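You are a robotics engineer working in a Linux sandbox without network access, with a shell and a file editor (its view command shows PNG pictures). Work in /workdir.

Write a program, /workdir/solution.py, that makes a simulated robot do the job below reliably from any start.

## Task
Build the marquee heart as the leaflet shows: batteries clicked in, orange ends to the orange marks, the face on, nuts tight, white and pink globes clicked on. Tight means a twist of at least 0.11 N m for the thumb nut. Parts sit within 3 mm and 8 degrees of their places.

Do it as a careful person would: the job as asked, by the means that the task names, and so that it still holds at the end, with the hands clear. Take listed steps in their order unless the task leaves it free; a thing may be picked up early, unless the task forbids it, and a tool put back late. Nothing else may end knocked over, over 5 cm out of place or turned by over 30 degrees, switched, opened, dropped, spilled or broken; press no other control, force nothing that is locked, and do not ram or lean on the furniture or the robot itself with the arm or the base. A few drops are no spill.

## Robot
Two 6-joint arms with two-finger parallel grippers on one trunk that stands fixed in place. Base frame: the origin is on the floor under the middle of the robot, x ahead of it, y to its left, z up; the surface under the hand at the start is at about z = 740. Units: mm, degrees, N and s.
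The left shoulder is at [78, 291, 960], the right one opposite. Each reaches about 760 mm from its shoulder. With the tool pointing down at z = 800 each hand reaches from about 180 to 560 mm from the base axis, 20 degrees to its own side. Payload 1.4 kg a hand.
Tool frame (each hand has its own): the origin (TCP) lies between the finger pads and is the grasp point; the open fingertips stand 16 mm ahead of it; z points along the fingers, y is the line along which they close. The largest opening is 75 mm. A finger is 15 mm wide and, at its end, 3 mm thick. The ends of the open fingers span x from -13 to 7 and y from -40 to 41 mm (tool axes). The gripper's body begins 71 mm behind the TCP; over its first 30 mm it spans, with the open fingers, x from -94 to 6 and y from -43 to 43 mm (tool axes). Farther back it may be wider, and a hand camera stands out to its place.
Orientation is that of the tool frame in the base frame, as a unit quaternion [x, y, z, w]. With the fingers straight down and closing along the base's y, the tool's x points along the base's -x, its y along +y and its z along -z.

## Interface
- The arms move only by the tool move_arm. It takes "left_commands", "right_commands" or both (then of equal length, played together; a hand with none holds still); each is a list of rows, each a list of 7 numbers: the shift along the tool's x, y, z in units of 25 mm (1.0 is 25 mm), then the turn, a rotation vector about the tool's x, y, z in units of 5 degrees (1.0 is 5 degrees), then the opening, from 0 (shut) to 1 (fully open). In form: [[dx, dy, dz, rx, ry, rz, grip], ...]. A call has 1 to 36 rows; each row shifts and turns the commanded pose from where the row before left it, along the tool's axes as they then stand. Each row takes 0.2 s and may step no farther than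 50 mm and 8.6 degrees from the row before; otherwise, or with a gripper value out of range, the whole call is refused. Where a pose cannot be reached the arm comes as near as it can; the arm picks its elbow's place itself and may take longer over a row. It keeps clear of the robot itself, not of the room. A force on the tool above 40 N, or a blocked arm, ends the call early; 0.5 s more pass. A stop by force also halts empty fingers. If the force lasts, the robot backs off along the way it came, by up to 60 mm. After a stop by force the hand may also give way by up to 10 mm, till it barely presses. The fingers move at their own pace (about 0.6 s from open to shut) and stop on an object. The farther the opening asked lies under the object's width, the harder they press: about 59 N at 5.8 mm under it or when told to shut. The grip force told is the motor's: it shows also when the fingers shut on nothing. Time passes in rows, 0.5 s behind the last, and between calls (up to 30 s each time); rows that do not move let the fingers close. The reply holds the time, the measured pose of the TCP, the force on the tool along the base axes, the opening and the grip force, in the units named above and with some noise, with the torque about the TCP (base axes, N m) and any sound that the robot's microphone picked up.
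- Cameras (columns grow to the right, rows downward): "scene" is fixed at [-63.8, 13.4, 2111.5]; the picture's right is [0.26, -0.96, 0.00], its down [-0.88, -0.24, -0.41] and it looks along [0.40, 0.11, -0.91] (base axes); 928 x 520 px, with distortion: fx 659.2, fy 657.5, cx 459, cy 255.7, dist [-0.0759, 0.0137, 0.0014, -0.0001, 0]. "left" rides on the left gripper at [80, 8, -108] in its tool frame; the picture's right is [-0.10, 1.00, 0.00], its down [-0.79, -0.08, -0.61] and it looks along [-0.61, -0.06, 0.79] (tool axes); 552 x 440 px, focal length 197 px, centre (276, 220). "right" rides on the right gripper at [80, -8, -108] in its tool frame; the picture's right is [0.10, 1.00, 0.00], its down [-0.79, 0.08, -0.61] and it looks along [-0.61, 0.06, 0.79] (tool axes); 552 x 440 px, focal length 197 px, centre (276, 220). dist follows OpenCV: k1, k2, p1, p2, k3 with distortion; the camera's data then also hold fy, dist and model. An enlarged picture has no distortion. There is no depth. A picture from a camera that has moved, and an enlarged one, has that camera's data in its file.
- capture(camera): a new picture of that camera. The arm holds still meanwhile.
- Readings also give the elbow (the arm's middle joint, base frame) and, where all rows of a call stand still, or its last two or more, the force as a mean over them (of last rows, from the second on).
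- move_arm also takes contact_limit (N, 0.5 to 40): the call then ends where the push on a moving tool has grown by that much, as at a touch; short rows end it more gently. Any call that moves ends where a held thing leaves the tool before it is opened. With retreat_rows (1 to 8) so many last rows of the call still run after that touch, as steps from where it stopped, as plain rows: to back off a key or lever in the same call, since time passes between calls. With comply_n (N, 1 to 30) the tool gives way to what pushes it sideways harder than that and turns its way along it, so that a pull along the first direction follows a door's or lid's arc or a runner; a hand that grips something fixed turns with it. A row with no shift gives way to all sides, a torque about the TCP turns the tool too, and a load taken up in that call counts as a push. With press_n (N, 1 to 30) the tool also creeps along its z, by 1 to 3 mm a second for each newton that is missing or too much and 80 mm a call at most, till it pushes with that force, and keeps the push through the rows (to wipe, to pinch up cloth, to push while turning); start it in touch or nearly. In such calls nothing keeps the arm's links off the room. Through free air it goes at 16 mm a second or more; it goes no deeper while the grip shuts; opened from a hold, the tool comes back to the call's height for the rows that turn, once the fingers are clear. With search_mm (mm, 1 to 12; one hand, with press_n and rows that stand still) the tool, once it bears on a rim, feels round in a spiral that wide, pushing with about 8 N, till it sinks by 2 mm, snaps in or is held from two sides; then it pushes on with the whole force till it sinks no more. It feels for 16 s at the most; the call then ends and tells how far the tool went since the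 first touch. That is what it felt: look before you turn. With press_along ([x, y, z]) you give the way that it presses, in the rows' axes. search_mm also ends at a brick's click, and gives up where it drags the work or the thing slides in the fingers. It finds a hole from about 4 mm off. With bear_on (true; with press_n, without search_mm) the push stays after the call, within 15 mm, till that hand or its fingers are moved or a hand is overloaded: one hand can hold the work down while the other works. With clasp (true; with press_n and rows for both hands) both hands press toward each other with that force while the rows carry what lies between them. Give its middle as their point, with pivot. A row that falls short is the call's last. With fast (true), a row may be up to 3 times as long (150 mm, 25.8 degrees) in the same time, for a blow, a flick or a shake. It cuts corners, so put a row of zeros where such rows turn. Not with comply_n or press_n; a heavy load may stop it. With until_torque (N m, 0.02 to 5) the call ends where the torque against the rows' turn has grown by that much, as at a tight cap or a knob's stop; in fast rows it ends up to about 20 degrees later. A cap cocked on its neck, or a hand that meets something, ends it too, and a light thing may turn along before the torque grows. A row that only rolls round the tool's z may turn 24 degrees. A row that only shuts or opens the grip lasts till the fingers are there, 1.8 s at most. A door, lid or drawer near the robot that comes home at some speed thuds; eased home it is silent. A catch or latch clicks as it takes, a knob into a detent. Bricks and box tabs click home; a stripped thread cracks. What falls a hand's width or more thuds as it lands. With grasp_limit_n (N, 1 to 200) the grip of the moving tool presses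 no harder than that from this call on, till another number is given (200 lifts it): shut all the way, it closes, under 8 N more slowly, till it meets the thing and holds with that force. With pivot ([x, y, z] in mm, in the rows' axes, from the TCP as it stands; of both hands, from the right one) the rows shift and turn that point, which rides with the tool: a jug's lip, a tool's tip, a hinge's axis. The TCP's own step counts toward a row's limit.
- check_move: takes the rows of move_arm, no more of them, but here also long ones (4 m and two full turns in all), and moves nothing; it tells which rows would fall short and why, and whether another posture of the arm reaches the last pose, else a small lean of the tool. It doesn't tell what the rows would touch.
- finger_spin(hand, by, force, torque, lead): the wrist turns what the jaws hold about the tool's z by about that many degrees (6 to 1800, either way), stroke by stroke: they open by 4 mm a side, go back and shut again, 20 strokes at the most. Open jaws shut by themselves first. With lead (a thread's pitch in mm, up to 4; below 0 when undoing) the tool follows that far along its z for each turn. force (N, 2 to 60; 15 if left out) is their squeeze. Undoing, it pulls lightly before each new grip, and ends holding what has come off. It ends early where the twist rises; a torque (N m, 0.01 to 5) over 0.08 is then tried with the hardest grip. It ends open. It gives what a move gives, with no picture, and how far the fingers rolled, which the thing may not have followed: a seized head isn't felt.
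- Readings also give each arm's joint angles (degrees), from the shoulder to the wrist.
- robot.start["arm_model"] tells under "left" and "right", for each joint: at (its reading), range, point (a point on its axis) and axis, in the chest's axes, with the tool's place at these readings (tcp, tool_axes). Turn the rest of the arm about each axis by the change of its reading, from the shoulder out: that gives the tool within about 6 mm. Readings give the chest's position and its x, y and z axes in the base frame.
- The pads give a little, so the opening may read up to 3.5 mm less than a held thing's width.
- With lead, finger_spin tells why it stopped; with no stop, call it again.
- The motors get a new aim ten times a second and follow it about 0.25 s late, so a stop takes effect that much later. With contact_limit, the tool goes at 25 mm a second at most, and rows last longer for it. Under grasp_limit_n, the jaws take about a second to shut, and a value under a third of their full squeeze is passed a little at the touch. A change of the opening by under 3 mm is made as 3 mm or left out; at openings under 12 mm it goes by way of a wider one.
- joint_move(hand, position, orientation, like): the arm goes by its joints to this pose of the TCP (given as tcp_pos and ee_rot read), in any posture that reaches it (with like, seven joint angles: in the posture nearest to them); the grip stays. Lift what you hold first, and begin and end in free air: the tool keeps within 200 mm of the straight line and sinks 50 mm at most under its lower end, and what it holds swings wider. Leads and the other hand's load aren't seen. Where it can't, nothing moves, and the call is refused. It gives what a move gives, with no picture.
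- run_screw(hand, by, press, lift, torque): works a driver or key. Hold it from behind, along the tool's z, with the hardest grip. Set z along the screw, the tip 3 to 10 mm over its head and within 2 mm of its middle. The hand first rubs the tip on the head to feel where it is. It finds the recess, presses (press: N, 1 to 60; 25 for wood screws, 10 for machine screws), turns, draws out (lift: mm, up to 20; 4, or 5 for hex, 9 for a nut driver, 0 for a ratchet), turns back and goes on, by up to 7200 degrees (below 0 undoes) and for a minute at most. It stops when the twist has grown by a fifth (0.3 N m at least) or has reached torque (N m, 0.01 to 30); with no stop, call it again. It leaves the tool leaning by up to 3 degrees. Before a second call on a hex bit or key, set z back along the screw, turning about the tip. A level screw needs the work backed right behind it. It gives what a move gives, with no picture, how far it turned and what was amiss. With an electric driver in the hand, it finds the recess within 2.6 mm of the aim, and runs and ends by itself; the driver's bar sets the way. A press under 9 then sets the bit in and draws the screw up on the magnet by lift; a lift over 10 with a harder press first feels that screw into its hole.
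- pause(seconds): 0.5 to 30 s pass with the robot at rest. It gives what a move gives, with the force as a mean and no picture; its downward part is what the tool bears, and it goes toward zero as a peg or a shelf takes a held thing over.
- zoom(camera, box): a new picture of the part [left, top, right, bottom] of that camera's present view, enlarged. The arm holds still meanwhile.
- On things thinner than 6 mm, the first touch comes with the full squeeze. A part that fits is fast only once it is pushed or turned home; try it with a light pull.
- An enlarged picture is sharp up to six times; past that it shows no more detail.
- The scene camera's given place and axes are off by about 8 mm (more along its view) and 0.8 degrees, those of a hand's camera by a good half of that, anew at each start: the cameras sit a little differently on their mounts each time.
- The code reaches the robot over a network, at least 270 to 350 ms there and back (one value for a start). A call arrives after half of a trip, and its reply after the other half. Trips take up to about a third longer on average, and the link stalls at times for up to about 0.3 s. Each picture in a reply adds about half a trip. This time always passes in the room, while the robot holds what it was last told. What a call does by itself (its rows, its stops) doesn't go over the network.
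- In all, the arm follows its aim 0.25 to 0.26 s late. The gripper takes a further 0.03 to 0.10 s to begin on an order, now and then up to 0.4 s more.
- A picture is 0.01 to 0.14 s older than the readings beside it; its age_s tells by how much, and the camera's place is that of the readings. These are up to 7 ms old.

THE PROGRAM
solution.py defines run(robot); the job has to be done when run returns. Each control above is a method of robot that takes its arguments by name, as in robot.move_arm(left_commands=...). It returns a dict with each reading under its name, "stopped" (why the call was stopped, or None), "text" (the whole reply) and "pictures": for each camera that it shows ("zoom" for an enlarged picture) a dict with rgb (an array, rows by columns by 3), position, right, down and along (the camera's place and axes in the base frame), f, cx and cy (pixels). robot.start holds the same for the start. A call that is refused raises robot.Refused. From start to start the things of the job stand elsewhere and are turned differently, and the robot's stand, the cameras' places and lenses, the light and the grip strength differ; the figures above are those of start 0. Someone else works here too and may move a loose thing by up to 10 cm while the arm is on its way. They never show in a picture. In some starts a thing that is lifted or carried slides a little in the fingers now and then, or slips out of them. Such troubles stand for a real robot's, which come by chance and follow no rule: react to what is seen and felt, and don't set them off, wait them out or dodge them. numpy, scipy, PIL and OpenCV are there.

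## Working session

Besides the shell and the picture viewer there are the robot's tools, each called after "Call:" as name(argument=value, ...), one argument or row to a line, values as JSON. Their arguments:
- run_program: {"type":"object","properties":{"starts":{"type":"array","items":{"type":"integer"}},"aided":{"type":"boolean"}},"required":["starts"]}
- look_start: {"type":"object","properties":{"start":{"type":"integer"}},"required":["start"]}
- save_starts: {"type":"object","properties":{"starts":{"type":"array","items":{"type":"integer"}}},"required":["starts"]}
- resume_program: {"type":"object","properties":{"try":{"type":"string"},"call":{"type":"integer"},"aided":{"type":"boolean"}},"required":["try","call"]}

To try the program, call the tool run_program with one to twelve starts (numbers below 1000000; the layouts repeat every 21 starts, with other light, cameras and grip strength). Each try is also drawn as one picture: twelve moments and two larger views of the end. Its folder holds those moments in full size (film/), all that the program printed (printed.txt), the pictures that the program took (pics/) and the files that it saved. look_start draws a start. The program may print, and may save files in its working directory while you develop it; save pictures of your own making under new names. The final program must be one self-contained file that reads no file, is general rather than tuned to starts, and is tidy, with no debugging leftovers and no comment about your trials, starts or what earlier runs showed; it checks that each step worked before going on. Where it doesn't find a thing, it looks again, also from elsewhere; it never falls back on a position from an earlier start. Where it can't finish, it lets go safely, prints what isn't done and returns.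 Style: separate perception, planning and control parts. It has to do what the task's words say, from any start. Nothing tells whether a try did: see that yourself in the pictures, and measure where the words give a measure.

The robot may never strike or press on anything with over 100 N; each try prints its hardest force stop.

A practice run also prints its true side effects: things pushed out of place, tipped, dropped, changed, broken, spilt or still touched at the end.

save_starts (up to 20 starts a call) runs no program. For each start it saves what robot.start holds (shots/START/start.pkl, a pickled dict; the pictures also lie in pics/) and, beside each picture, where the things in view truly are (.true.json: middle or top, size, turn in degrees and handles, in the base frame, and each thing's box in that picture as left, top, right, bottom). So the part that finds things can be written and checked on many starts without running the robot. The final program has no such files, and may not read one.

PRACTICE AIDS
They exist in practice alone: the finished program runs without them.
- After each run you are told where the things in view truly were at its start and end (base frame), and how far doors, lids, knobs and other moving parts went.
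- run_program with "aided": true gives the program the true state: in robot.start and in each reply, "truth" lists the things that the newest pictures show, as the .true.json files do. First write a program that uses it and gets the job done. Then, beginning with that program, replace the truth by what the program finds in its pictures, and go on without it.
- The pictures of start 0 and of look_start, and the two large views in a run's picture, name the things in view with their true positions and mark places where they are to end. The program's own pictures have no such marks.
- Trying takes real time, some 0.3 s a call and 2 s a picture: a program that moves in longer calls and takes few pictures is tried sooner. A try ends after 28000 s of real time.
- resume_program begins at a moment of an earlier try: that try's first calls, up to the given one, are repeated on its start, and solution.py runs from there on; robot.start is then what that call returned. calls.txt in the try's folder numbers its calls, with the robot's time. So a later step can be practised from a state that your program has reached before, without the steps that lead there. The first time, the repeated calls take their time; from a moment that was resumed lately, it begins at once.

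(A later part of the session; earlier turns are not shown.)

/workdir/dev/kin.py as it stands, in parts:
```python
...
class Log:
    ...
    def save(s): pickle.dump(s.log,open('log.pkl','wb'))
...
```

Call:
run_program(
  starts=[1062,1063,1064,1065,1066,1067,1068,1069,1070,1081,1074,1078],
)

```text
start 1062: the program ran to its end; ended at 2554 s after 1201 calls; force stops 0; side effects: none; picture: runs/037_start1062/film.png
truly, at the start (base frame, mm): heart back box middle [512.0, 153.0, 758.0], turned -110.0 degrees; red heart face middle [618.0, 483.0, 749.0], turned 166.0 degrees; white globe middle [672.0, -81.0, 752.0], turned 102.0 degrees; pink globe middle [663.0, -146.0, 752.0], turned 87.0 degrees; white globe middle [537.0, -186.0, 760.0], turned -14.0 degrees; pink globe middle [647.0, -230.0, 752.0], turned 139.0 degrees; white globe middle [569.0, -101.0, 761.0], turned -80.0 degrees; pink globe middle [369.0, -236.0, 760.0], turned -50.0 degrees; white globe middle [461.0, -207.0, 760.0], turned 156.0 degrees; pink globe middle [585.0, -169.0, 760.0], turned 34.0 degrees; white globe middle [621.0, -60.0, 752.0], turned -129.0 degrees; pink globe middle [327.0, -150.0, 752.0], turned -14.0 degrees; white globe middle [495.0, -305.0, 752.0], turned -172.0 degrees; pink globe middle [658.0, -291.0, 752.0], turned -99.0 degrees; battery middle [386.0, -31.0, 755.0], turned 0.0 degrees; battery middle [386.0, -75.0, 755.0], turned 0.0 degrees
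truly, at the end (base frame, mm): heart back box middle [504.0, 157.0, 758.0], turned -110.0 degrees; red heart face middle [504.0, 157.0, 775.0], turned -110.0 degrees; white globe middle [542.0, 59.0, 786.0], turned 172.0 degrees; pink globe middle [456.0, 142.0, 786.0], turned 130.0 degrees; white globe middle [555.0, 138.0, 786.0], turned -151.0 degrees; pink globe middle [563.0, 96.0, 786.0], turned -150.0 degrees; white globe middle [477.0, 102.0, 786.0], turned -171.0 degrees; pink globe middle [589.0, 165.0, 786.0], turned -84.0 degrees; white globe middle [596.0, 207.0, 786.0], turned -108.0 degrees; pink globe middle [561.0, 230.0, 786.0], turned -38.0 degrees; white globe middle [436.0, 182.0, 786.0], turned 159.0 degrees; pink globe middle [500.0, 64.0, 786.0], turned 165.0 degrees; white globe middle [519.0, 216.0, 786.0], turned 151.0 degrees; pink globe middle [477.0, 199.0, 786.0], turned -20.0 degrees; thumb nut middle [475.0, 168.0, 777.0], turned -145.0 degrees; thumb nut middle [519.0, 96.0, 777.0], turned -122.0 degrees
pink globe 1: it isn't where it was
pink globe 5: it isn't where it was
The heart is built.

start 1063: the program ran to its end; ended at 2574 s after 1246 calls; force stops 0; side effects: none; picture: runs/037_start1063/film.png
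truly, at the start (base frame, mm): heart back box middle [415.0, 190.0, 758.0], turned -90.0 degrees; red heart face middle [476.0, 479.0, 749.0], turned -150.0 degrees; white globe middle [486.0, -55.0, 760.0], turned 97.0 degrees; pink globe middle [594.0, 187.0, 752.0], turned 150.0 degrees; white globe middle [606.0, 125.0, 752.0], turned -125.0 degrees; pink globe middle [538.0, -218.0, 752.0], turned 100.0 degrees; white globe middle [614.0, 61.0, 752.0], turned -104.0 degrees; pink globe middle [363.0, -72.0, 760.0], turned -113.0 degrees; white globe middle [424.0, -224.0, 752.0], turned 107.0 degrees; pink globe middle [362.0, -196.0, 752.0], turned -146.0 degrees; white globe middle [606.0, 274.0, 752.0], turned 174.0 degrees; pink globe middle [312.0, -219.0, 752.0], turned -169.0 degrees; white globe middle [620.0, -114.0, 752.0], turned 3.0 degrees; pink globe middle [400.0, -110.0, 759.0], turned 126.0 degrees; battery middle [336.0, 69.0, 755.0], turned 0.0 degrees; battery middle [336.0, 25.0, 755.0], turned 0.0 degrees
truly, at the end (base frame, mm): heart back box middle [404.0, 195.0, 758.0], turned -91.0 degrees; red heart face middle [403.0, 194.0, 775.0], turned -91.0 degrees; white globe middle [458.0, 194.0, 786.0], turned -180.0 degrees; pink globe middle [364.0, 165.0, 786.0], turned -169.0 degrees; white globe middle [331.0, 196.0, 786.0], turned 168.0 degrees; pink globe middle [434.0, 282.0, 786.0], turned -162.0 degrees; white globe middle [471.0, 115.0, 786.0], turned 77.0 degrees; pink globe middle [365.0, 226.0, 786.0], turned 78.0 degrees; white globe middle [398.0, 256.0, 786.0], turned 79.0 degrees; pink globe middle [479.0, 156.0, 786.0], turned -86.0 degrees; white globe middle [396.0, 134.0, 786.0], turned 176.0 degrees; pink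 globe middle [481.0, 230.0, 786.0], turned -8.0 degrees; white globe middle [474.0, 272.0, 786.0], turned -51.0 degrees; pink globe middle [430.0, 106.0, 786.0], turned 3.0 degrees; thumb nut middle [440.0, 246.0, 777.0], turned 124.0 degrees; thumb nut middle [438.0, 142.0, 777.0], turned -100.0 degrees
pink globe 6: it isn't where it was
The heart is built.

start 1064: the program ran to its end; ended at 2420 s after 1107 calls; force stops 0; side effects: none; picture: runs/037_start1064/film.png
truly, at the start (base frame, mm): heart back box middle [415.0, 90.0, 758.0], turned -90.0 degrees; red heart face middle [449.0, 392.0, 749.0], turned -106.0 degrees; white globe middle [702.0, -267.0, 752.0], turned -2.0 degrees; pink globe middle [352.0, -245.0, 760.0], turned -23.0 degrees; white globe middle [318.0, -323.0, 752.0], turned -109.0 degrees; pink globe middle [286.0, -168.0, 752.0], turned -151.0 degrees; white globe middle [588.0, -193.0, 752.0], turned -60.0 degrees; pink globe middle [464.0, -317.0, 751.0], turned 143.0 degrees; white globe middle [634.0, 52.0, 752.0], turned -166.0 degrees; pink globe middle [458.0, -377.0, 752.0], turned 76.0 degrees; white globe middle [439.0, -182.0, 760.0], turned 113.0 degrees; pink globe middle [544.0, -40.0, 754.0], turned 174.0 degrees; white globe middle [267.0, 47.0, 752.0], turned -116.0 degrees; pink globe middle [393.0, -118.0, 760.0], turned 140.0 degrees; battery middle [336.0, -31.0, 755.0], turned 0.0 degrees; battery middle [336.0, -75.0, 755.0], turned 0.0 degrees
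truly, at the end (base frame, mm): heart back box middle [408.0, 92.0, 758.0], turned -91.0 degrees; red heart face middle [408.0, 92.0, 775.0], turned -91.0 degrees; white globe middle [403.0, 153.0, 786.0], turned 173.0 degrees; pink globe middle [369.0, 123.0, 786.0], turned 128.0 degrees; white globe middle [479.0, 169.0, 786.0], turned -153.0 degrees; pink globe middle [484.0, 53.0, 786.0], turned 129.0 degrees; white globe middle [462.0, 91.0, 786.0], turned 176.0 degrees; pink globe middle [485.0, 127.0, 786.0], turned -43.0 degrees; white globe middle [400.0, 31.0, 786.0], turned 168.0 degrees; pink globe middle [438.0, 179.0, 786.0], turned 120.0 degrees; white globe middle [476.0, 12.0, 786.0], turned 125.0 degrees; pink globe middle [368.0, 62.0, 786.0], turned -148.0 degrees; white globe middle [336.0, 93.0, 786.0], turned -130.0 degrees; pink globe middle [434.0, 3.0, 786.0], turned -119.0 degrees; battery middle [402.0, 92.0, 754.0], turned -91.0 degrees; battery middle [438.0, 91.0, 754.0], turned -91.0 degrees
The heart is built.

start 1065: the program ran to its end; ended at 2427 s after 1184 calls; force stops 0; side effects: none; picture: runs/037_start1065/film.png
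truly, at the start (base frame, mm): heart back box middle [368.0, 107.0, 758.0], turned -91.0 degrees; red heart face middle [430.0, 435.0, 749.0], turned 34.0 degrees; white globe middle [395.0, -242.0, 760.0], turned 71.0 degrees; pink globe middle [228.0, 26.0, 752.0], turned -76.0 degrees; white globe middle [330.0, -180.0, 756.0], turned -50.0 degrees; pink globe middle [538.0, -65.0, 752.0], turned 95.0 degrees; white globe middle [329.0, -226.0, 756.0], turned -15.0 degrees; pink globe middle [568.0, 126.0, 752.0], turned 156.0 degrees; white globe middle [489.0, -329.0, 752.0], turned -86.0 degrees; pink globe middle [271.0, -325.0, 752.0], turned -61.0 degrees; white globe middle [530.0, -185.0, 752.0], turned 17.0 degrees; pink globe middle [277.0, -230.0, 760.0], turned -77.0 degrees; white globe middle [586.0, -149.0, 752.0], turned 7.0 degrees; pink globe middle [584.0, -220.0, 752.0], turned 147.0 degrees; battery middle [286.0, -31.0, 755.0], turned 0.0 degrees; battery middle [286.0, -75.0, 755.0], turned 0.0 degrees
truly, at the end (base frame, mm): heart back box middle [363.0, 117.0, 758.0], turned -94.0 degrees; red heart face middle [363.0, 118.0, 775.0], turned -94.0 degrees; white globe middle [437.0, 191.0, 786.0], turned -126.0 degrees; pink globe middle [321.0, 90.0, 786.0], turned 46.0 degrees; white globe middle [291.0, 122.0, 786.0], turned -50.0 degrees; pink globe middle [437.0, 75.0, 786.0], turned -146.0 degrees; white globe middle [352.0, 57.0, 786.0], turned -91.0 degrees; pink globe middle [385.0, 27.0, 786.0], turned 145.0 degrees; white globe middle [360.0, 179.0, 786.0], turned 176.0 degrees; pink globe middle [397.0, 203.0, 786.0], turned -167.0 degrees; white globe middle [427.0, 34.0, 786.0], turned -26.0 degrees; pink globe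 middle [326.0, 150.0, 786.0], turned -106.0 degrees; white globe middle [417.0, 114.0, 786.0], turned -157.0 degrees; pink globe middle [442.0, 149.0, 786.0], turned -122.0 degrees; thumb nut middle [332.0, 120.0, 777.0], turned -111.0 degrees; thumb nut middle [401.0, 167.0, 777.0], turned 161.0 degrees
The heart is built.

start 1066: the program ran to its end; ended at 2418 s after 1159 calls; force stops 0; side effects: none; picture: runs/037_start1066/film.png
truly, at the start (base frame, mm): heart back box middle [360.0, 118.0, 758.0], turned -88.0 degrees; red heart face middle [442.0, 508.0, 749.0], turned 163.0 degrees; white globe middle [454.0, -31.0, 754.0], turned 158.0 degrees; pink globe middle [425.0, -337.0, 752.0], turned 13.0 degrees; white globe middle [346.0, -229.0, 760.0], turned -120.0 degrees; pink globe middle [345.0, -331.0, 752.0], turned -4.0 degrees; white globe middle [284.0, -111.0, 760.0], turned -19.0 degrees; pink globe middle [477.0, -246.0, 760.0], turned 120.0 degrees; white globe middle [545.0, -141.0, 752.0], turned 176.0 degrees; pink globe middle [478.0, -298.0, 752.0], turned -162.0 degrees; white globe middle [224.0, -197.0, 752.0], turned 92.0 degrees; pink globe middle [459.0, -158.0, 760.0], turned -135.0 degrees; white globe middle [512.0, 26.0, 752.0], turned -157.0 degrees; pink globe middle [457.0, -68.0, 760.0], turned -177.0 degrees; battery middle [286.0, -31.0, 755.0], turned 0.0 degrees; battery middle [286.0, -75.0, 755.0], turned 0.0 degrees
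truly, at the end (base frame, mm): heart back box middle [365.0, 116.0, 758.0], turned -92.0 degrees; red heart face middle [365.0, 116.0, 775.0], turned -92.0 degrees; white globe middle [356.0, 55.0, 786.0], turned -39.0 degrees; pink globe middle [443.0, 150.0, 786.0], turned -99.0 degrees; white globe middle [437.0, 192.0, 786.0], turned 7.0 degrees; pink globe middle [327.0, 148.0, 786.0], turned -92.0 degrees; white globe middle [361.0, 177.0, 786.0], turned -81.0 degrees; pink globe middle [397.0, 203.0, 786.0], turned -105.0 degrees; white globe middle [431.0, 35.0, 786.0], turned -134.0 degrees; pink globe middle [440.0, 76.0, 786.0], turned -65.0 degrees; white globe middle [419.0, 114.0, 786.0], turned 136.0 degrees; pink globe middle [390.0, 27.0, 786.0], turned -85.0 degrees; white globe middle [293.0, 119.0, 786.0], turned 64.0 degrees; pink globe middle [325.0, 87.0, 786.0], turned -115.0 degrees; battery middle [395.0, 115.0, 754.0], turned -92.0 degrees; thumb nut middle [334.0, 117.0, 777.0], turned 165.0 degrees
The heart is built.

start 1067: the program ran to its end; ended at 2386 s after 1113 calls; force stops 0; side effects: none; picture: runs/037_start1067/film.png
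truly, at the start (base frame, mm): heart back box middle [527.0, 134.0, 758.0], turned 90.0 degrees; red heart face middle [556.0, 446.0, 749.0], turned -141.0 degrees; white globe middle [468.0, -83.0, 764.0], turned -88.0 degrees; pink globe middle [460.0, -247.0, 760.0], turned 69.0 degrees; white globe middle [448.0, -344.0, 752.0], turned 13.0 degrees; pink globe middle [481.0, -123.0, 760.0], turned -8.0 degrees; white globe middle [713.0, -181.0, 752.0], turned -10.0 degrees; pink globe middle [535.0, -339.0, 752.0], turned 11.0 degrees; white globe middle [658.0, -269.0, 752.0], turned 18.0 degrees; pink globe middle [615.0, -149.0, 752.0], turned 23.0 degrees; white globe middle [433.0, -146.0, 751.0], turned -35.0 degrees; pink globe middle [383.0, 114.0, 752.0], turned 155.0 degrees; white globe middle [649.0, -200.0, 752.0], turned -168.0 degrees; pink globe middle [382.0, -315.0, 752.0], turned -25.0 degrees; battery middle [386.0, -31.0, 755.0], turned 0.0 degrees; battery middle [386.0, -75.0, 755.0], turned 0.0 degrees
truly, at the end (base frame, mm): heart back box middle [526.0, 138.0, 758.0], turned 88.0 degrees; red heart face middle [527.0, 139.0, 775.0], turned 88.0 degrees; white globe middle [599.0, 136.0, 786.0], turned -59.0 degrees; pink globe middle [451.0, 177.0, 786.0], turned -103.0 degrees; white globe middle [531.0, 77.0, 786.0], turned 164.0 degrees; pink globe middle [565.0, 106.0, 786.0], turned -157.0 degrees; white globe middle [472.0, 140.0, 786.0], turned -44.0 degrees; pink globe middle [495.0, 51.0, 786.0], turned 169.0 degrees; white globe middle [455.0, 62.0, 786.0], turned 150.0 degrees; pink globe middle [501.0, 227.0, 786.0], turned -60.0 degrees; white globe middle [535.0, 199.0, 786.0], turned -57.0 degrees; pink globe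 middle [567.0, 167.0, 786.0], turned 95.0 degrees; white globe middle [460.0, 218.0, 786.0], turned 159.0 degrees; pink globe middle [449.0, 103.0, 786.0], turned -154.0 degrees; thumb nut middle [490.0, 87.0, 777.0], turned -62.0 degrees; thumb nut middle [557.0, 137.0, 777.0], turned -96.0 degrees
pink globe 2: it isn't where it was
The heart is built.

start 1068: the program ran to its end; ended at 2458 s after 1185 calls; force stops 0; side effects: none; picture: runs/037_start1068/film.png
truly, at the start (base frame, mm): heart back box middle [415.0, 90.0, 758.0], turned -90.0 degrees; red heart face middle [449.0, 427.0, 749.0], turned -90.0 degrees; white globe middle [370.0, 273.0, 752.0], turned -88.0 degrees; pink globe middle [349.0, -131.0, 760.0], turned -91.0 degrees; white globe middle [519.0, -317.0, 752.0], turned 140.0 degrees; pink globe middle [452.0, -300.0, 752.0], turned -70.0 degrees; white globe middle [558.0, -17.0, 752.0], turned -174.0 degrees; pink globe middle [624.0, -160.0, 752.0], turned -55.0 degrees; white globe middle [571.0, 193.0, 752.0], turned -173.0 degrees; pink globe middle [387.0, -206.0, 758.0], turned 79.0 degrees; white globe middle [659.0, -211.0, 752.0], turned 1.0 degrees; pink globe middle [581.0, 78.0, 752.0], turned 154.0 degrees; white globe middle [584.0, -98.0, 752.0], turned 147.0 degrees; pink globe middle [482.0, -215.0, 760.0], turned -30.0 degrees; battery middle [346.0, -24.0, 755.0], turned -1.0 degrees; battery middle [345.0, -68.0, 755.0], turned -1.0 degrees
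truly, at the end (base frame, mm): heart back box middle [404.0, 105.0, 758.0], turned -96.0 degrees; red heart face middle [404.0, 105.0, 775.0], turned -96.0 degrees; white globe middle [332.0, 112.0, 786.0], turned -169.0 degrees; pink globe middle [423.0, 14.0, 786.0], turned -84.0 degrees; white globe middle [403.0, 166.0, 786.0], turned 164.0 degrees; pink globe middle [367.0, 139.0, 786.0], turned -156.0 degrees; white globe middle [465.0, 20.0, 786.0], turned 138.0 degrees; pink globe middle [440.0, 190.0, 786.0], turned -43.0 degrees; white globe middle [391.0, 45.0, 786.0], turned -146.0 degrees; pink globe middle [476.0, 61.0, 786.0], turned -7.0 degrees; white globe middle [480.0, 176.0, 786.0], turned -162.0 degrees; pink globe middle [361.0, 78.0, 786.0], turned 43.0 degrees; white globe middle [457.0, 100.0, 786.0], turned -159.0 degrees; pink globe middle [483.0, 134.0, 786.0], turned 97.0 degrees; thumb nut middle [373.0, 108.0, 777.0], turned 57.0 degrees; thumb nut middle [444.0, 153.0, 777.0], turned -26.0 degrees
The heart is built.

start 1069: the program ran to its end; ended at 2450 s after 1166 calls; force stops 0; side effects: none; picture: runs/037_start1069/film.png
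truly, at the start (base frame, mm): heart back box middle [431.0, 168.0, 758.0], turned -82.0 degrees; red heart face middle [524.0, 504.0, 749.0], turned 138.0 degrees; white globe middle [561.0, -9.0, 752.0], turned -81.0 degrees; pink globe middle [480.0, -267.0, 752.0], turned -69.0 degrees; white globe middle [429.0, -249.0, 752.0], turned -88.0 degrees; pink globe middle [343.0, -171.0, 760.0], turned 109.0 degrees; white globe middle [616.0, -31.0, 752.0], turned 110.0 degrees; pink globe middle [284.0, -85.0, 751.0], turned 142.0 degrees; white globe middle [355.0, -250.0, 752.0], turned 33.0 degrees; pink globe middle [600.0, -140.0, 751.0], turned 125.0 degrees; white globe middle [637.0, -100.0, 752.0], turned 121.0 degrees; pink globe middle [631.0, 132.0, 752.0], turned 67.0 degrees; white globe middle [456.0, -66.0, 760.0], turned -91.0 degrees; pink globe middle [461.0, -110.0, 760.0], turned -34.0 degrees; battery middle [336.0, 19.0, 755.0], turned 0.0 degrees; battery middle [336.0, -25.0, 755.0], turned 0.0 degrees
truly, at the end (base frame, mm): heart back box middle [449.0, 162.0, 758.0], turned -82.0 degrees; red heart face middle [449.0, 162.0, 775.0], turned -82.0 degrees; white globe middle [377.0, 152.0, 786.0], turned 138.0 degrees; pink globe middle [405.0, 186.0, 786.0], turned 155.0 degrees; white globe middle [507.0, 249.0, 786.0], turned -140.0 degrees; pink globe middle [465.0, 253.0, 786.0], turned -159.0 degrees; white globe middle [528.0, 93.0, 786.0], turned 99.0 degrees; pink globe middle [529.0, 135.0, 786.0], turned 91.0 degrees; white globe middle [434.0, 221.0, 786.0], turned 122.0 degrees; pink globe middle [519.0, 209.0, 786.0], turned -177.0 degrees; white globe middle [502.0, 169.0, 786.0], turned -158.0 degrees; pink globe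 middle [414.0, 126.0, 786.0], turned -172.0 degrees; white globe middle [450.0, 100.0, 786.0], turned -62.0 degrees; pink globe middle [489.0, 78.0, 786.0], turned 178.0 degrees; thumb nut middle [418.0, 157.0, 777.0], turned -103.0 degrees; thumb nut middle [476.0, 218.0, 777.0], turned -123.0 degrees
white globe 6: it isn't where it was
The heart is built.

start 1070: the program ran to its end; ended at 2805 s after 1401 calls; force stops 0; side effects: none; picture: runs/037_start1070/film.png
truly, at the start (base frame, mm): heart back box middle [365.0, 140.0, 758.0], turned -90.0 degrees; red heart face middle [374.0, 466.0, 749.0], turned -85.0 degrees; white globe middle [230.0, 19.0, 752.0], turned -60.0 degrees; pink globe middle [581.0, -62.0, 752.0], turned -113.0 degrees; white globe middle [227.0, -176.0, 752.0], turned 54.0 degrees; pink globe middle [591.0, -119.0, 752.0], turned 38.0 degrees; white globe middle [380.0, -100.0, 760.0], turned 93.0 degrees; pink globe middle [584.0, 218.0, 752.0], turned -30.0 degrees; white globe middle [428.0, -171.0, 760.0], turned -63.0 degrees; pink globe middle [334.0, -305.0, 752.0], turned -125.0 degrees; white globe middle [556.0, 162.0, 752.0], turned 54.0 degrees; pink globe middle [482.0, -49.0, 760.0], turned 135.0 degrees; white globe middle [366.0, -247.0, 752.0], turned -73.0 degrees; pink globe middle [550.0, -180.0, 752.0], turned 53.0 degrees; battery middle [286.0, 19.0, 755.0], turned 0.0 degrees; battery middle [286.0, -25.0, 755.0], turned 0.0 degrees
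truly, at the end (base frame, mm): heart back box middle [374.0, 129.0, 758.0], turned -95.0 degrees; red heart face middle [373.0, 129.0, 775.0], turned -95.0 degrees; white globe middle [302.0, 135.0, 786.0], turned 157.0 degrees; pink globe middle [446.0, 85.0, 786.0], turned -129.0 degrees; white globe middle [449.0, 201.0, 786.0], turned -175.0 degrees; pink globe middle [453.0, 159.0, 786.0], turned -131.0 degrees; white globe middle [436.0, 44.0, 786.0], turned -144.0 degrees; pink globe middle [394.0, 38.0, 786.0], turned 109.0 degrees; white globe middle [427.0, 124.0, 786.0], turned -105.0 degrees; pink globe middle [337.0, 162.0, 786.0], turned -117.0 degrees; white globe middle [362.0, 68.0, 786.0], turned -175.0 degrees; pink globe middle [332.0, 102.0, 786.0], turned -124.0 degrees; white globe middle [372.0, 190.0, 786.0], turned -151.0 degrees; pink globe middle [409.0, 214.0, 786.0], turned -119.0 degrees; thumb nut middle [343.0, 131.0, 777.0], turned -172.0 degrees; thumb nut middle [413.0, 177.0, 777.0], turned 166.0 degrees
the face: stopped in row 5 (left hand): the held thing left the tool; the commanded pose is now the measured one
white globe 6: it isn't where it was
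white globe 6: it isn't where it was
The heart is built.

start 1081: the program ran to its end; ended at 2487 s after 1186 calls; force stops 0; side effects: none; picture: runs/037_start1081/film.png
truly, at the start (base frame, mm): heart back box middle [465.0, -10.0, 758.0], turned -90.0 degrees; red heart face middle [464.0, 318.0, 749.0], turned 100.0 degrees; white globe middle [480.0, 143.0, 752.0], turned -72.0 degrees; pink globe middle [545.0, -298.0, 760.0], turned 160.0 degrees; white globe middle [499.0, -309.0, 760.0], turned -61.0 degrees; pink globe middle [709.0, -281.0, 752.0], turned 141.0 degrees; white globe middle [494.0, -442.0, 752.0], turned -127.0 degrees; pink globe middle [327.0, -134.0, 752.0], turned 169.0 degrees; white globe middle [557.0, -396.0, 752.0], turned 27.0 degrees; pink globe middle [635.0, -178.0, 752.0], turned 82.0 degrees; white globe middle [408.0, -460.0, 752.0], turned 168.0 degrees; pink globe middle [391.0, -363.0, 753.0], turned -120.0 degrees; white globe middle [635.0, -15.0, 752.0], turned 172.0 degrees; pink globe middle [649.0, -339.0, 752.0], turned -48.0 degrees; battery middle [386.0, -131.0, 755.0], turned 0.0 degrees; battery middle [386.0, -175.0, 755.0], turned 0.0 degrees
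truly, at the end (base frame, mm): heart back box middle [473.0, -14.0, 758.0], turned -92.0 degrees; red heart face middle [472.0, -14.0, 775.0], turned -92.0 degrees; white globe middle [464.0, -75.0, 786.0], turned 67.0 degrees; pink globe middle [548.0, -53.0, 786.0], turned 137.0 degrees; white globe middle [540.0, -95.0, 786.0], turned 92.0 degrees; pink globe middle [434.0, 18.0, 786.0], turned -109.0 degrees; white globe middle [544.0, 62.0, 786.0], turned -139.0 degrees; pink globe middle [432.0, -43.0, 786.0], turned 173.0 degrees; white globe middle [527.0, -16.0, 786.0], turned 176.0 degrees; pink globe middle [498.0, -103.0, 786.0], turned 77.0 degrees; white globe middle [468.0, 47.0, 786.0], turned 139.0 degrees; pink globe middle [550.0, 21.0, 786.0], turned 173.0 degrees; white globe middle [401.0, -12.0, 786.0], turned 167.0 degrees; pink globe middle [504.0, 73.0, 786.0], turned 164.0 degrees; thumb nut middle [442.0, -13.0, 777.0], turned 117.0 degrees; thumb nut middle [506.0, -67.0, 777.0], turned 22.0 degrees
pink globe 4: it isn't where it was
The heart is built.

start 1074: the program ran to its end; ended at 2498 s after 1148 calls; force stops 0; side effects: none; picture: runs/037_start1074/film.png
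truly, at the start (base frame, mm): heart back box middle [465.0, 140.0, 758.0], turned -90.0 degrees; red heart face middle [515.0, 477.0, 749.0], turned -109.0 degrees; white globe middle [629.0, -310.0, 752.0], turned -36.0 degrees; pink globe middle [706.0, 39.0, 752.0], turned 19.0 degrees; white globe middle [361.0, -271.0, 752.0], turned -52.0 degrees; pink globe middle [477.0, -68.0, 759.0], turned 144.0 degrees; white globe middle [431.0, -77.0, 758.0], turned 48.0 degrees; pink globe middle [535.0, -175.0, 760.0], turned -69.0 degrees; white globe middle [693.0, -205.0, 752.0], turned -66.0 degrees; pink globe middle [634.0, -229.0, 752.0], turned -174.0 degrees; white globe middle [419.0, -248.0, 751.0], turned 18.0 degrees; pink globe middle [619.0, 187.0, 752.0], turned 38.0 degrees; white globe middle [460.0, -162.0, 760.0], turned 116.0 degrees; pink globe middle [331.0, 34.0, 752.0], turned -4.0 degrees; battery middle [386.0, 19.0, 755.0], turned 0.0 degrees; battery middle [386.0, -25.0, 755.0], turned 0.0 degrees
truly, at the end (base frame, mm): heart back box middle [465.0, 135.0, 758.0], turned -90.0 degrees; red heart face middle [465.0, 135.0, 775.0], turned -90.0 degrees; white globe middle [535.0, 213.0, 786.0], turned 3.0 degrees; pink globe middle [426.0, 166.0, 786.0], turned 42.0 degrees; white globe middle [519.0, 135.0, 786.0], turned -56.0 degrees; pink globe middle [541.0, 98.0, 786.0], turned -80.0 degrees; white globe middle [393.0, 136.0, 786.0], turned -56.0 degrees; pink globe middle [542.0, 172.0, 786.0], turned -89.0 degrees; white globe middle [534.0, 56.0, 786.0], turned 140.0 degrees; pink globe middle [494.0, 223.0, 786.0], turned -85.0 degrees; white globe middle [459.0, 196.0, 786.0], turned 42.0 degrees; pink globe middle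 [426.0, 105.0, 786.0], turned 155.0 degrees; white globe middle [458.0, 74.0, 786.0], turned -122.0 degrees; pink globe middle [493.0, 47.0, 786.0], turned 123.0 degrees; thumb nut middle [500.0, 83.0, 777.0], turned -96.0 degrees; thumb nut middle [434.0, 135.0, 777.0], turned 32.0 degrees
the face: stopped in row 7 (left hand): the held thing left the tool; the commanded pose is now the measured one
The heart is built.

start 1078: the program ran to its end; ended at 2662 s after 1274 calls; force stops 0; side effects: none; picture: runs/037_start1078/film.png
truly, at the start (base frame, mm): heart back box middle [415.0, 90.0, 758.0], turned -90.0 degrees; red heart face middle [474.0, 373.0, 749.0], turned 175.0 degrees; white globe middle [513.0, -37.0, 751.0], turned 95.0 degrees; pink globe middle [624.0, -86.0, 752.0], turned 142.0 degrees; white globe middle [663.0, -269.0, 752.0], turned 26.0 degrees; pink globe middle [367.0, -216.0, 760.0], turned 105.0 degrees; white globe middle [535.0, -231.0, 760.0], turned 71.0 degrees; pink globe middle [477.0, -305.0, 751.0], turned 75.0 degrees; white globe middle [382.0, -167.0, 756.0], turned 9.0 degrees; pink globe middle [475.0, -345.0, 752.0], turned -95.0 degrees; white globe middle [646.0, 3.0, 752.0], turned 141.0 degrees; pink globe middle [639.0, -175.0, 752.0], turned -7.0 degrees; white globe middle [636.0, 71.0, 752.0], turned 162.0 degrees; pink globe middle [367.0, -313.0, 752.0], turned -25.0 degrees; battery middle [336.0, -31.0, 755.0], turned 0.0 degrees; battery middle [336.0, -75.0, 755.0], turned 0.0 degrees
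truly, at the end (base frame, mm): heart back box middle [408.0, 98.0, 758.0], turned -89.0 degrees; red heart face middle [409.0, 98.0, 775.0], turned -89.0 degrees; white globe middle [336.0, 96.0, 786.0], turned 30.0 degrees; pink globe middle [369.0, 67.0, 786.0], turned -143.0 degrees; white globe middle [400.0, 159.0, 786.0], turned -62.0 degrees; pink globe middle [368.0, 127.0, 786.0], turned -105.0 degrees; white globe middle [476.0, 178.0, 786.0], turned -151.0 degrees; pink globe middle [485.0, 63.0, 786.0], turned -7.0 degrees; white globe middle [462.0, 99.0, 786.0], turned -126.0 degrees; pink globe middle [434.0, 187.0, 786.0], turned 119.0 degrees; white globe middle [479.0, 21.0, 786.0], turned -22.0 degrees; pink globe middle [438.0, 10.0, 786.0], turned -115.0 degrees; white globe middle [403.0, 37.0, 786.0], turned 165.0 degrees; pink globe middle [484.0, 136.0, 786.0], turned 146.0 degrees; thumb nut middle [377.0, 97.0, 777.0], turned -23.0 degrees; thumb nut middle [442.0, 151.0, 777.0], turned -92.0 degrees
pink globe 6: it isn't where it was
The heart is built.
```

```bash
cd /workdir; cat > tools/checkpics.py <<'E'
import glob,os,sys,json,numpy as np,cv2
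from PIL import Image,ImageDraw
b=sys.argv[1]; last=[];bat=[]
for d in sorted(glob.glob(f'/workdir/runs/{b}_*')):
    fs=sorted(glob.glob(d+'/pics/*_zoom.png'),key=lambda f:int(os.path.basename(f).split('_')[0]))
    def tag(f):
        im=Image.open(f).convert('RGB'); ImageDraw.Draw(im).text((6,6),d[-4:]+' '+os.path.basename(f),fill=(0,255,0),font_size=22); return im
    last.append(tag(fs[-1]))
    # last picture that shows the open box from the battery steps: the one before the first mostly red picture after them
    red=[]
    for f in fs[:110]:
        a=np.asarray(Image.open(f).convert('RGB'),float)[::4,::4]; red.append(np.mean((a[...,1]+a[...,2]<0.8*a[...,0])&(a[...,0]>40)))
    F=[json.load(open(f[:-4]+'.json'))['f'] for f in fs[:110]]
    k=next(i for i in range(38,110) if red[i]>0.2 and F[i]<600)
    bat+= [tag(fs[k-2])]
for name,L in(('last',last),('bat',bat)):
    w,h=441,352; W=Image.new('RGB',(4*w,3*h))
    for i,im in enumerate(L): W.paste(im.resize((w,h),Image.LANCZOS),(i%4*w,i//4*h))
    W.save(f'/tmp/{name}.png')
E
python3 tools/checkpics.py 037
```

```text
(no output)
```

View /tmp/last.png

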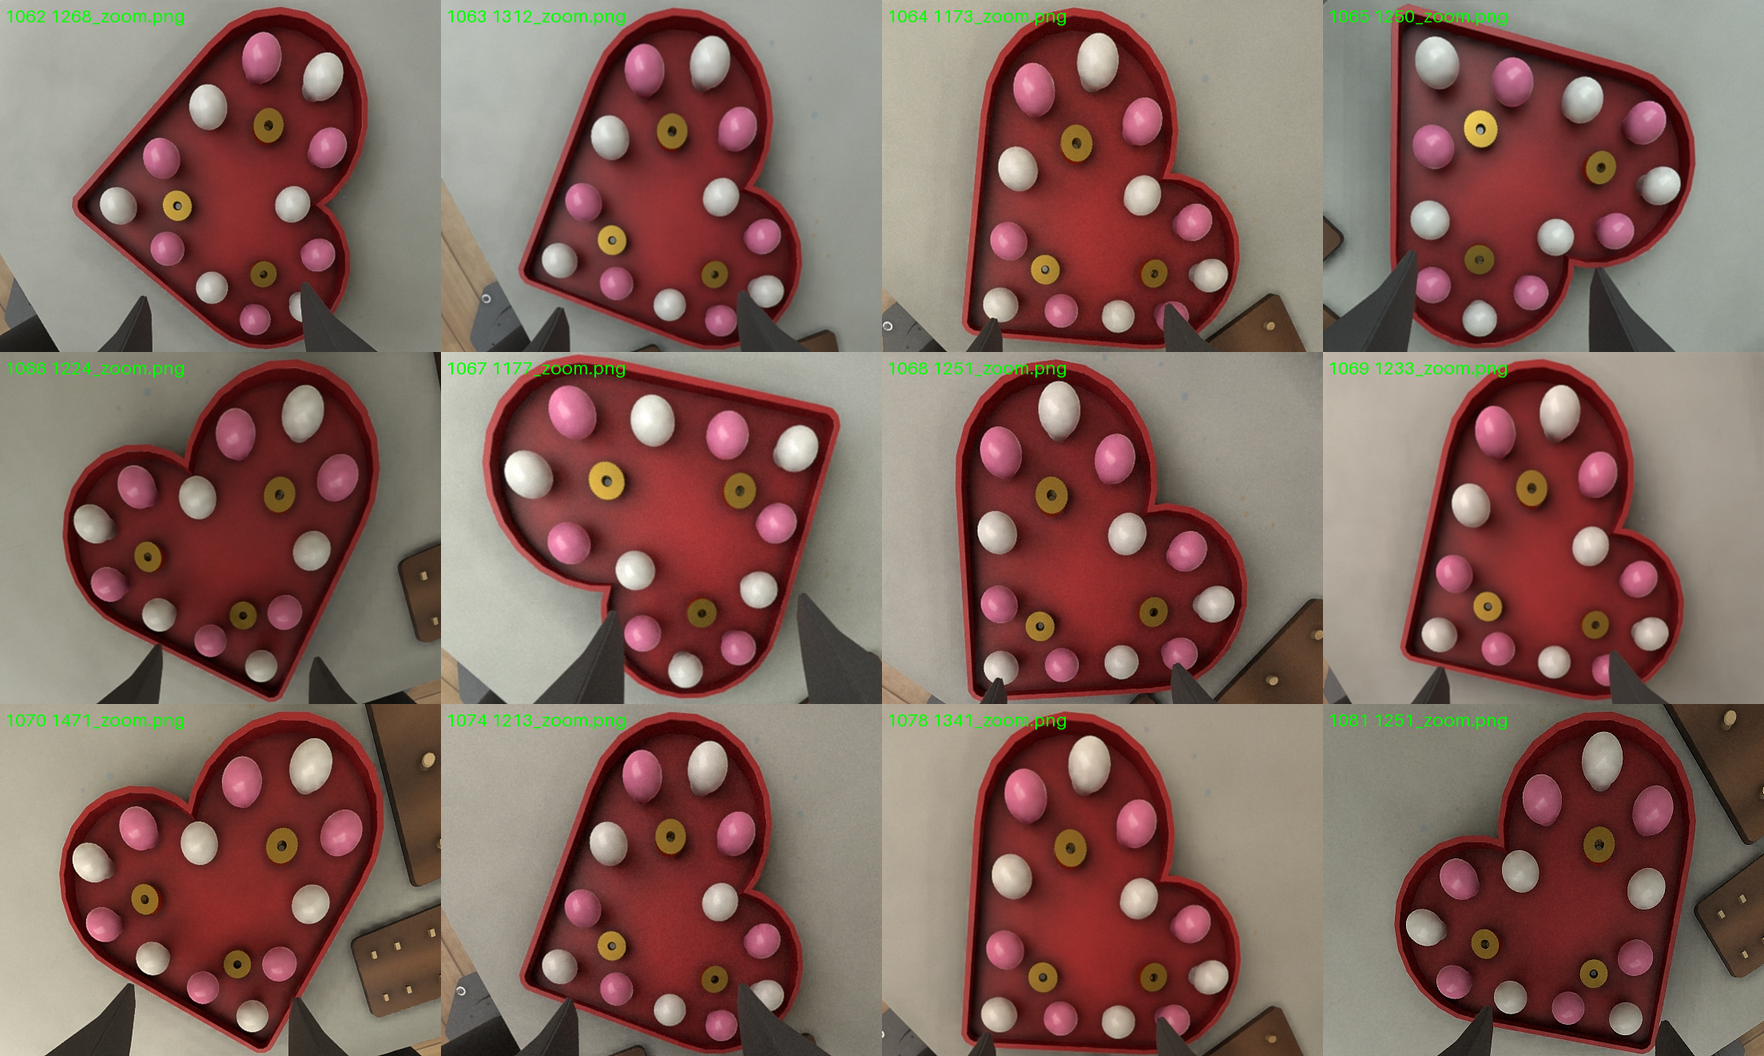

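View /tmp/bat.png

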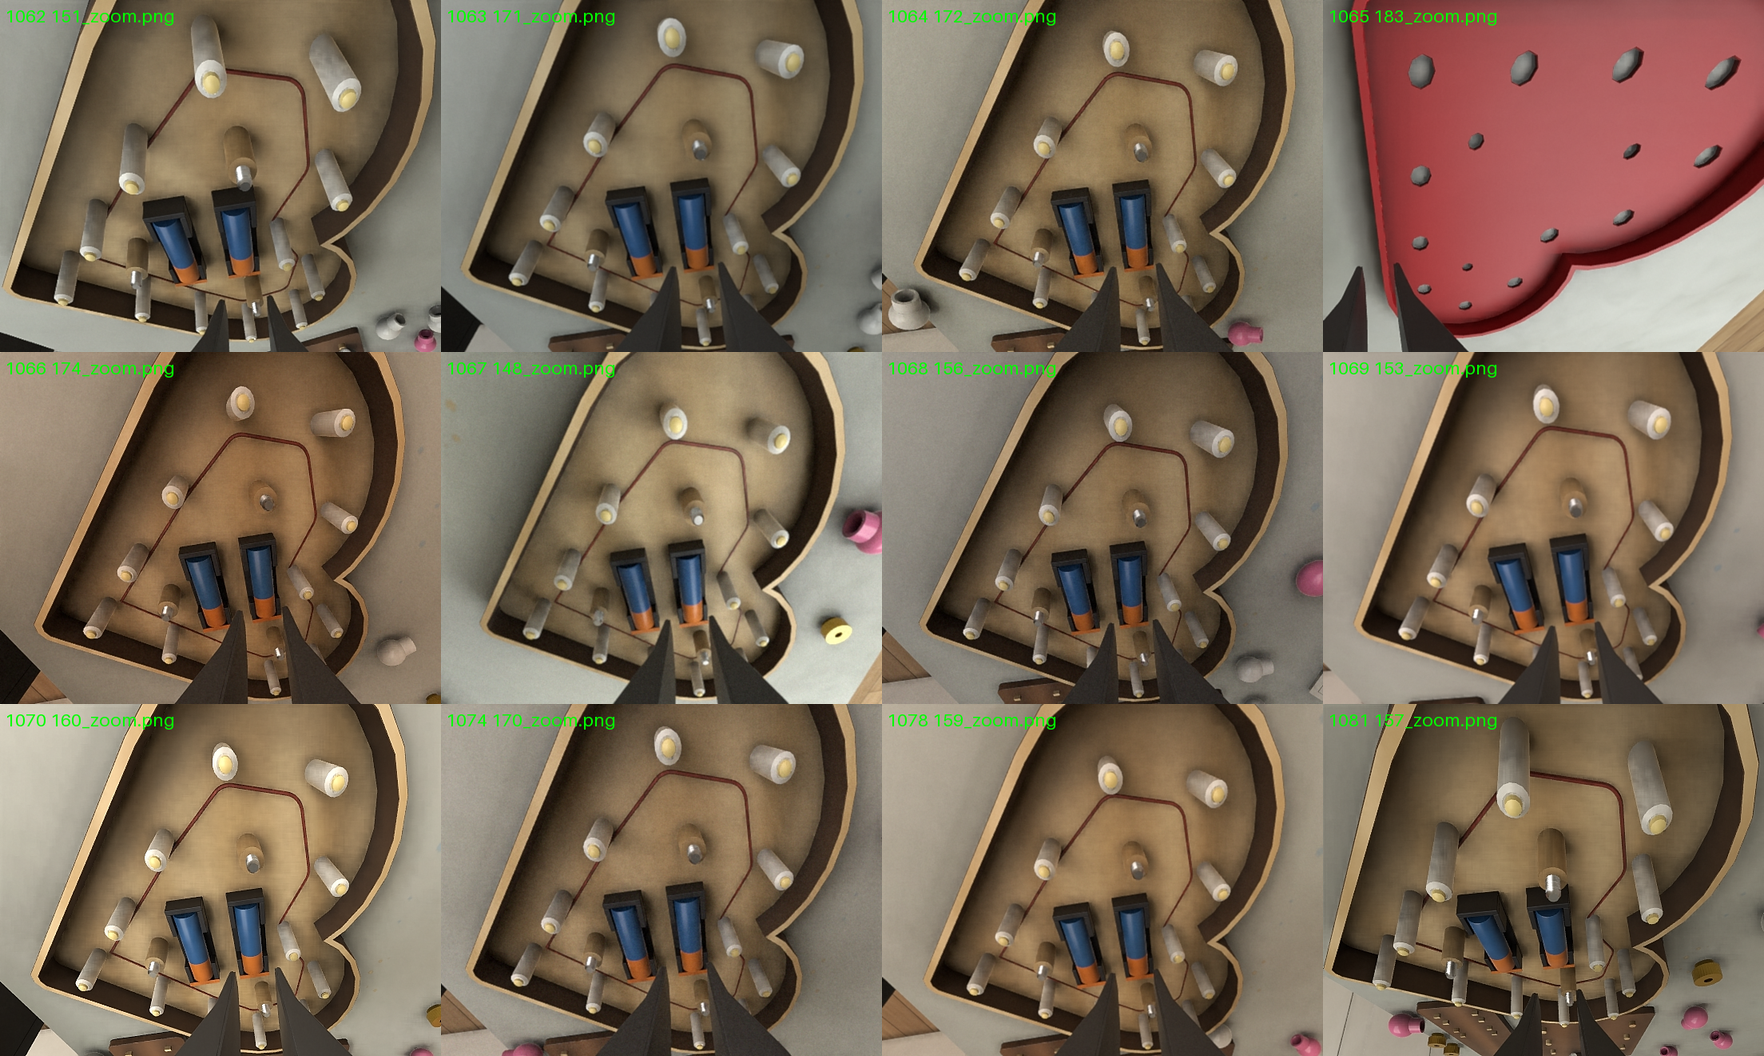

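```bash
cd /workdir; python3 - <<'E'
import glob,os,numpy as np
from PIL import Image,ImageDraw
def Z(r,lo,hi): return [f for f in sorted(glob.glob(f'/workdir/runs/037_start{r}/pics/*_zoom.png'),key=lambda f:int(os.path.basename(f).split('_')[0])) if lo<=int(os.path.basename(f).split('_')[0])<=hi]
L=Z(1065,160,182)[-6:]+Z(1070,162,260)[:12]+Z(1074,172,270)[:12]
w,h=290,231; W=Image.new('RGB',(6*w,5*h))
for i,f in enumerate(L):
    im=Image.open(f).convert('RGB'); ImageDraw.Draw(im).text((6,6),f.split('/')[-3][-4:]+' '+os.path.basename(f),fill=(0,255,0),font_size=30); W.paste(im.resize((w,h),Image.LANCZOS),(i%6*w,i//6*h))
W.save('/tmp/m.png')
E
```

```text
(no output)
```

View /tmp/m.png

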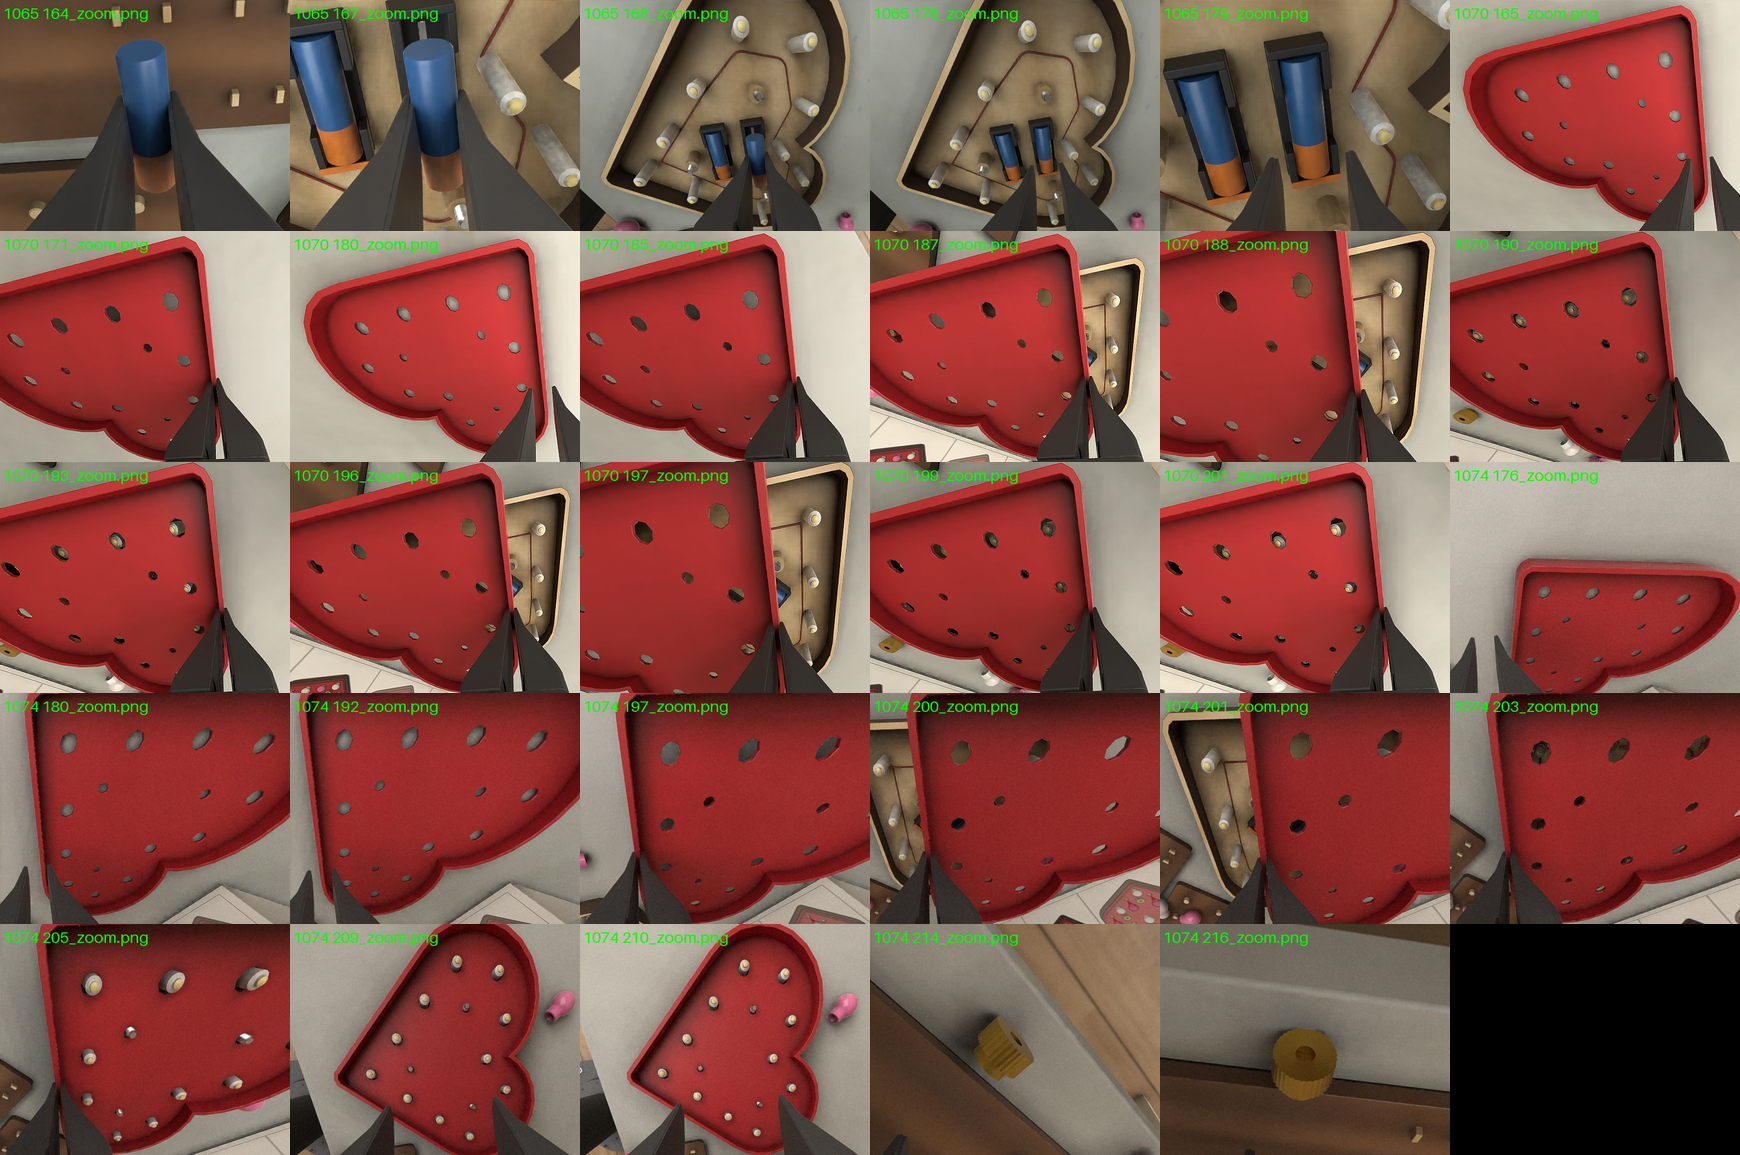

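```bash
cd /workdir; python3 - <<'E'
import glob,os,numpy as np
from PIL import Image,ImageDraw
def Z(r,lo,hi): return [f for f in sorted(glob.glob(f'/workdir/runs/037_start{r}/pics/*_zoom.png'),key=lambda f:int(os.path.basename(f).split('_')[0])) if lo<=int(os.path.basename(f).split('_')[0])<=hi]
L=Z(1070,190,300)[:20]
w,h=345,275; W=Image.new('RGB',(5*w,4*h))
for i,f in enumerate(L):
    im=Image.open(f).convert('RGB'); ImageDraw.Draw(im).text((6,6),f.split('/')[-3][-4:]+' '+os.path.basename(f),fill=(0,255,0),font_size=30); W.paste(im.resize((w,h),Image.LANCZOS),(i%5*w,i//5*h))
W.save('/tmp/m.png')
E
for f in runs/0{29,30,31,34}*/dbg.txt; do awk '/===== the face/,/===== nut 1/' $f | grep -c "measure box"; done | sort | uniq -c
```

```text
      1 0
     26 1
      9 2
      1 3awk: fatal: cannot open file `runs/030*/dbg.txt' for reading: No such file or directory
```

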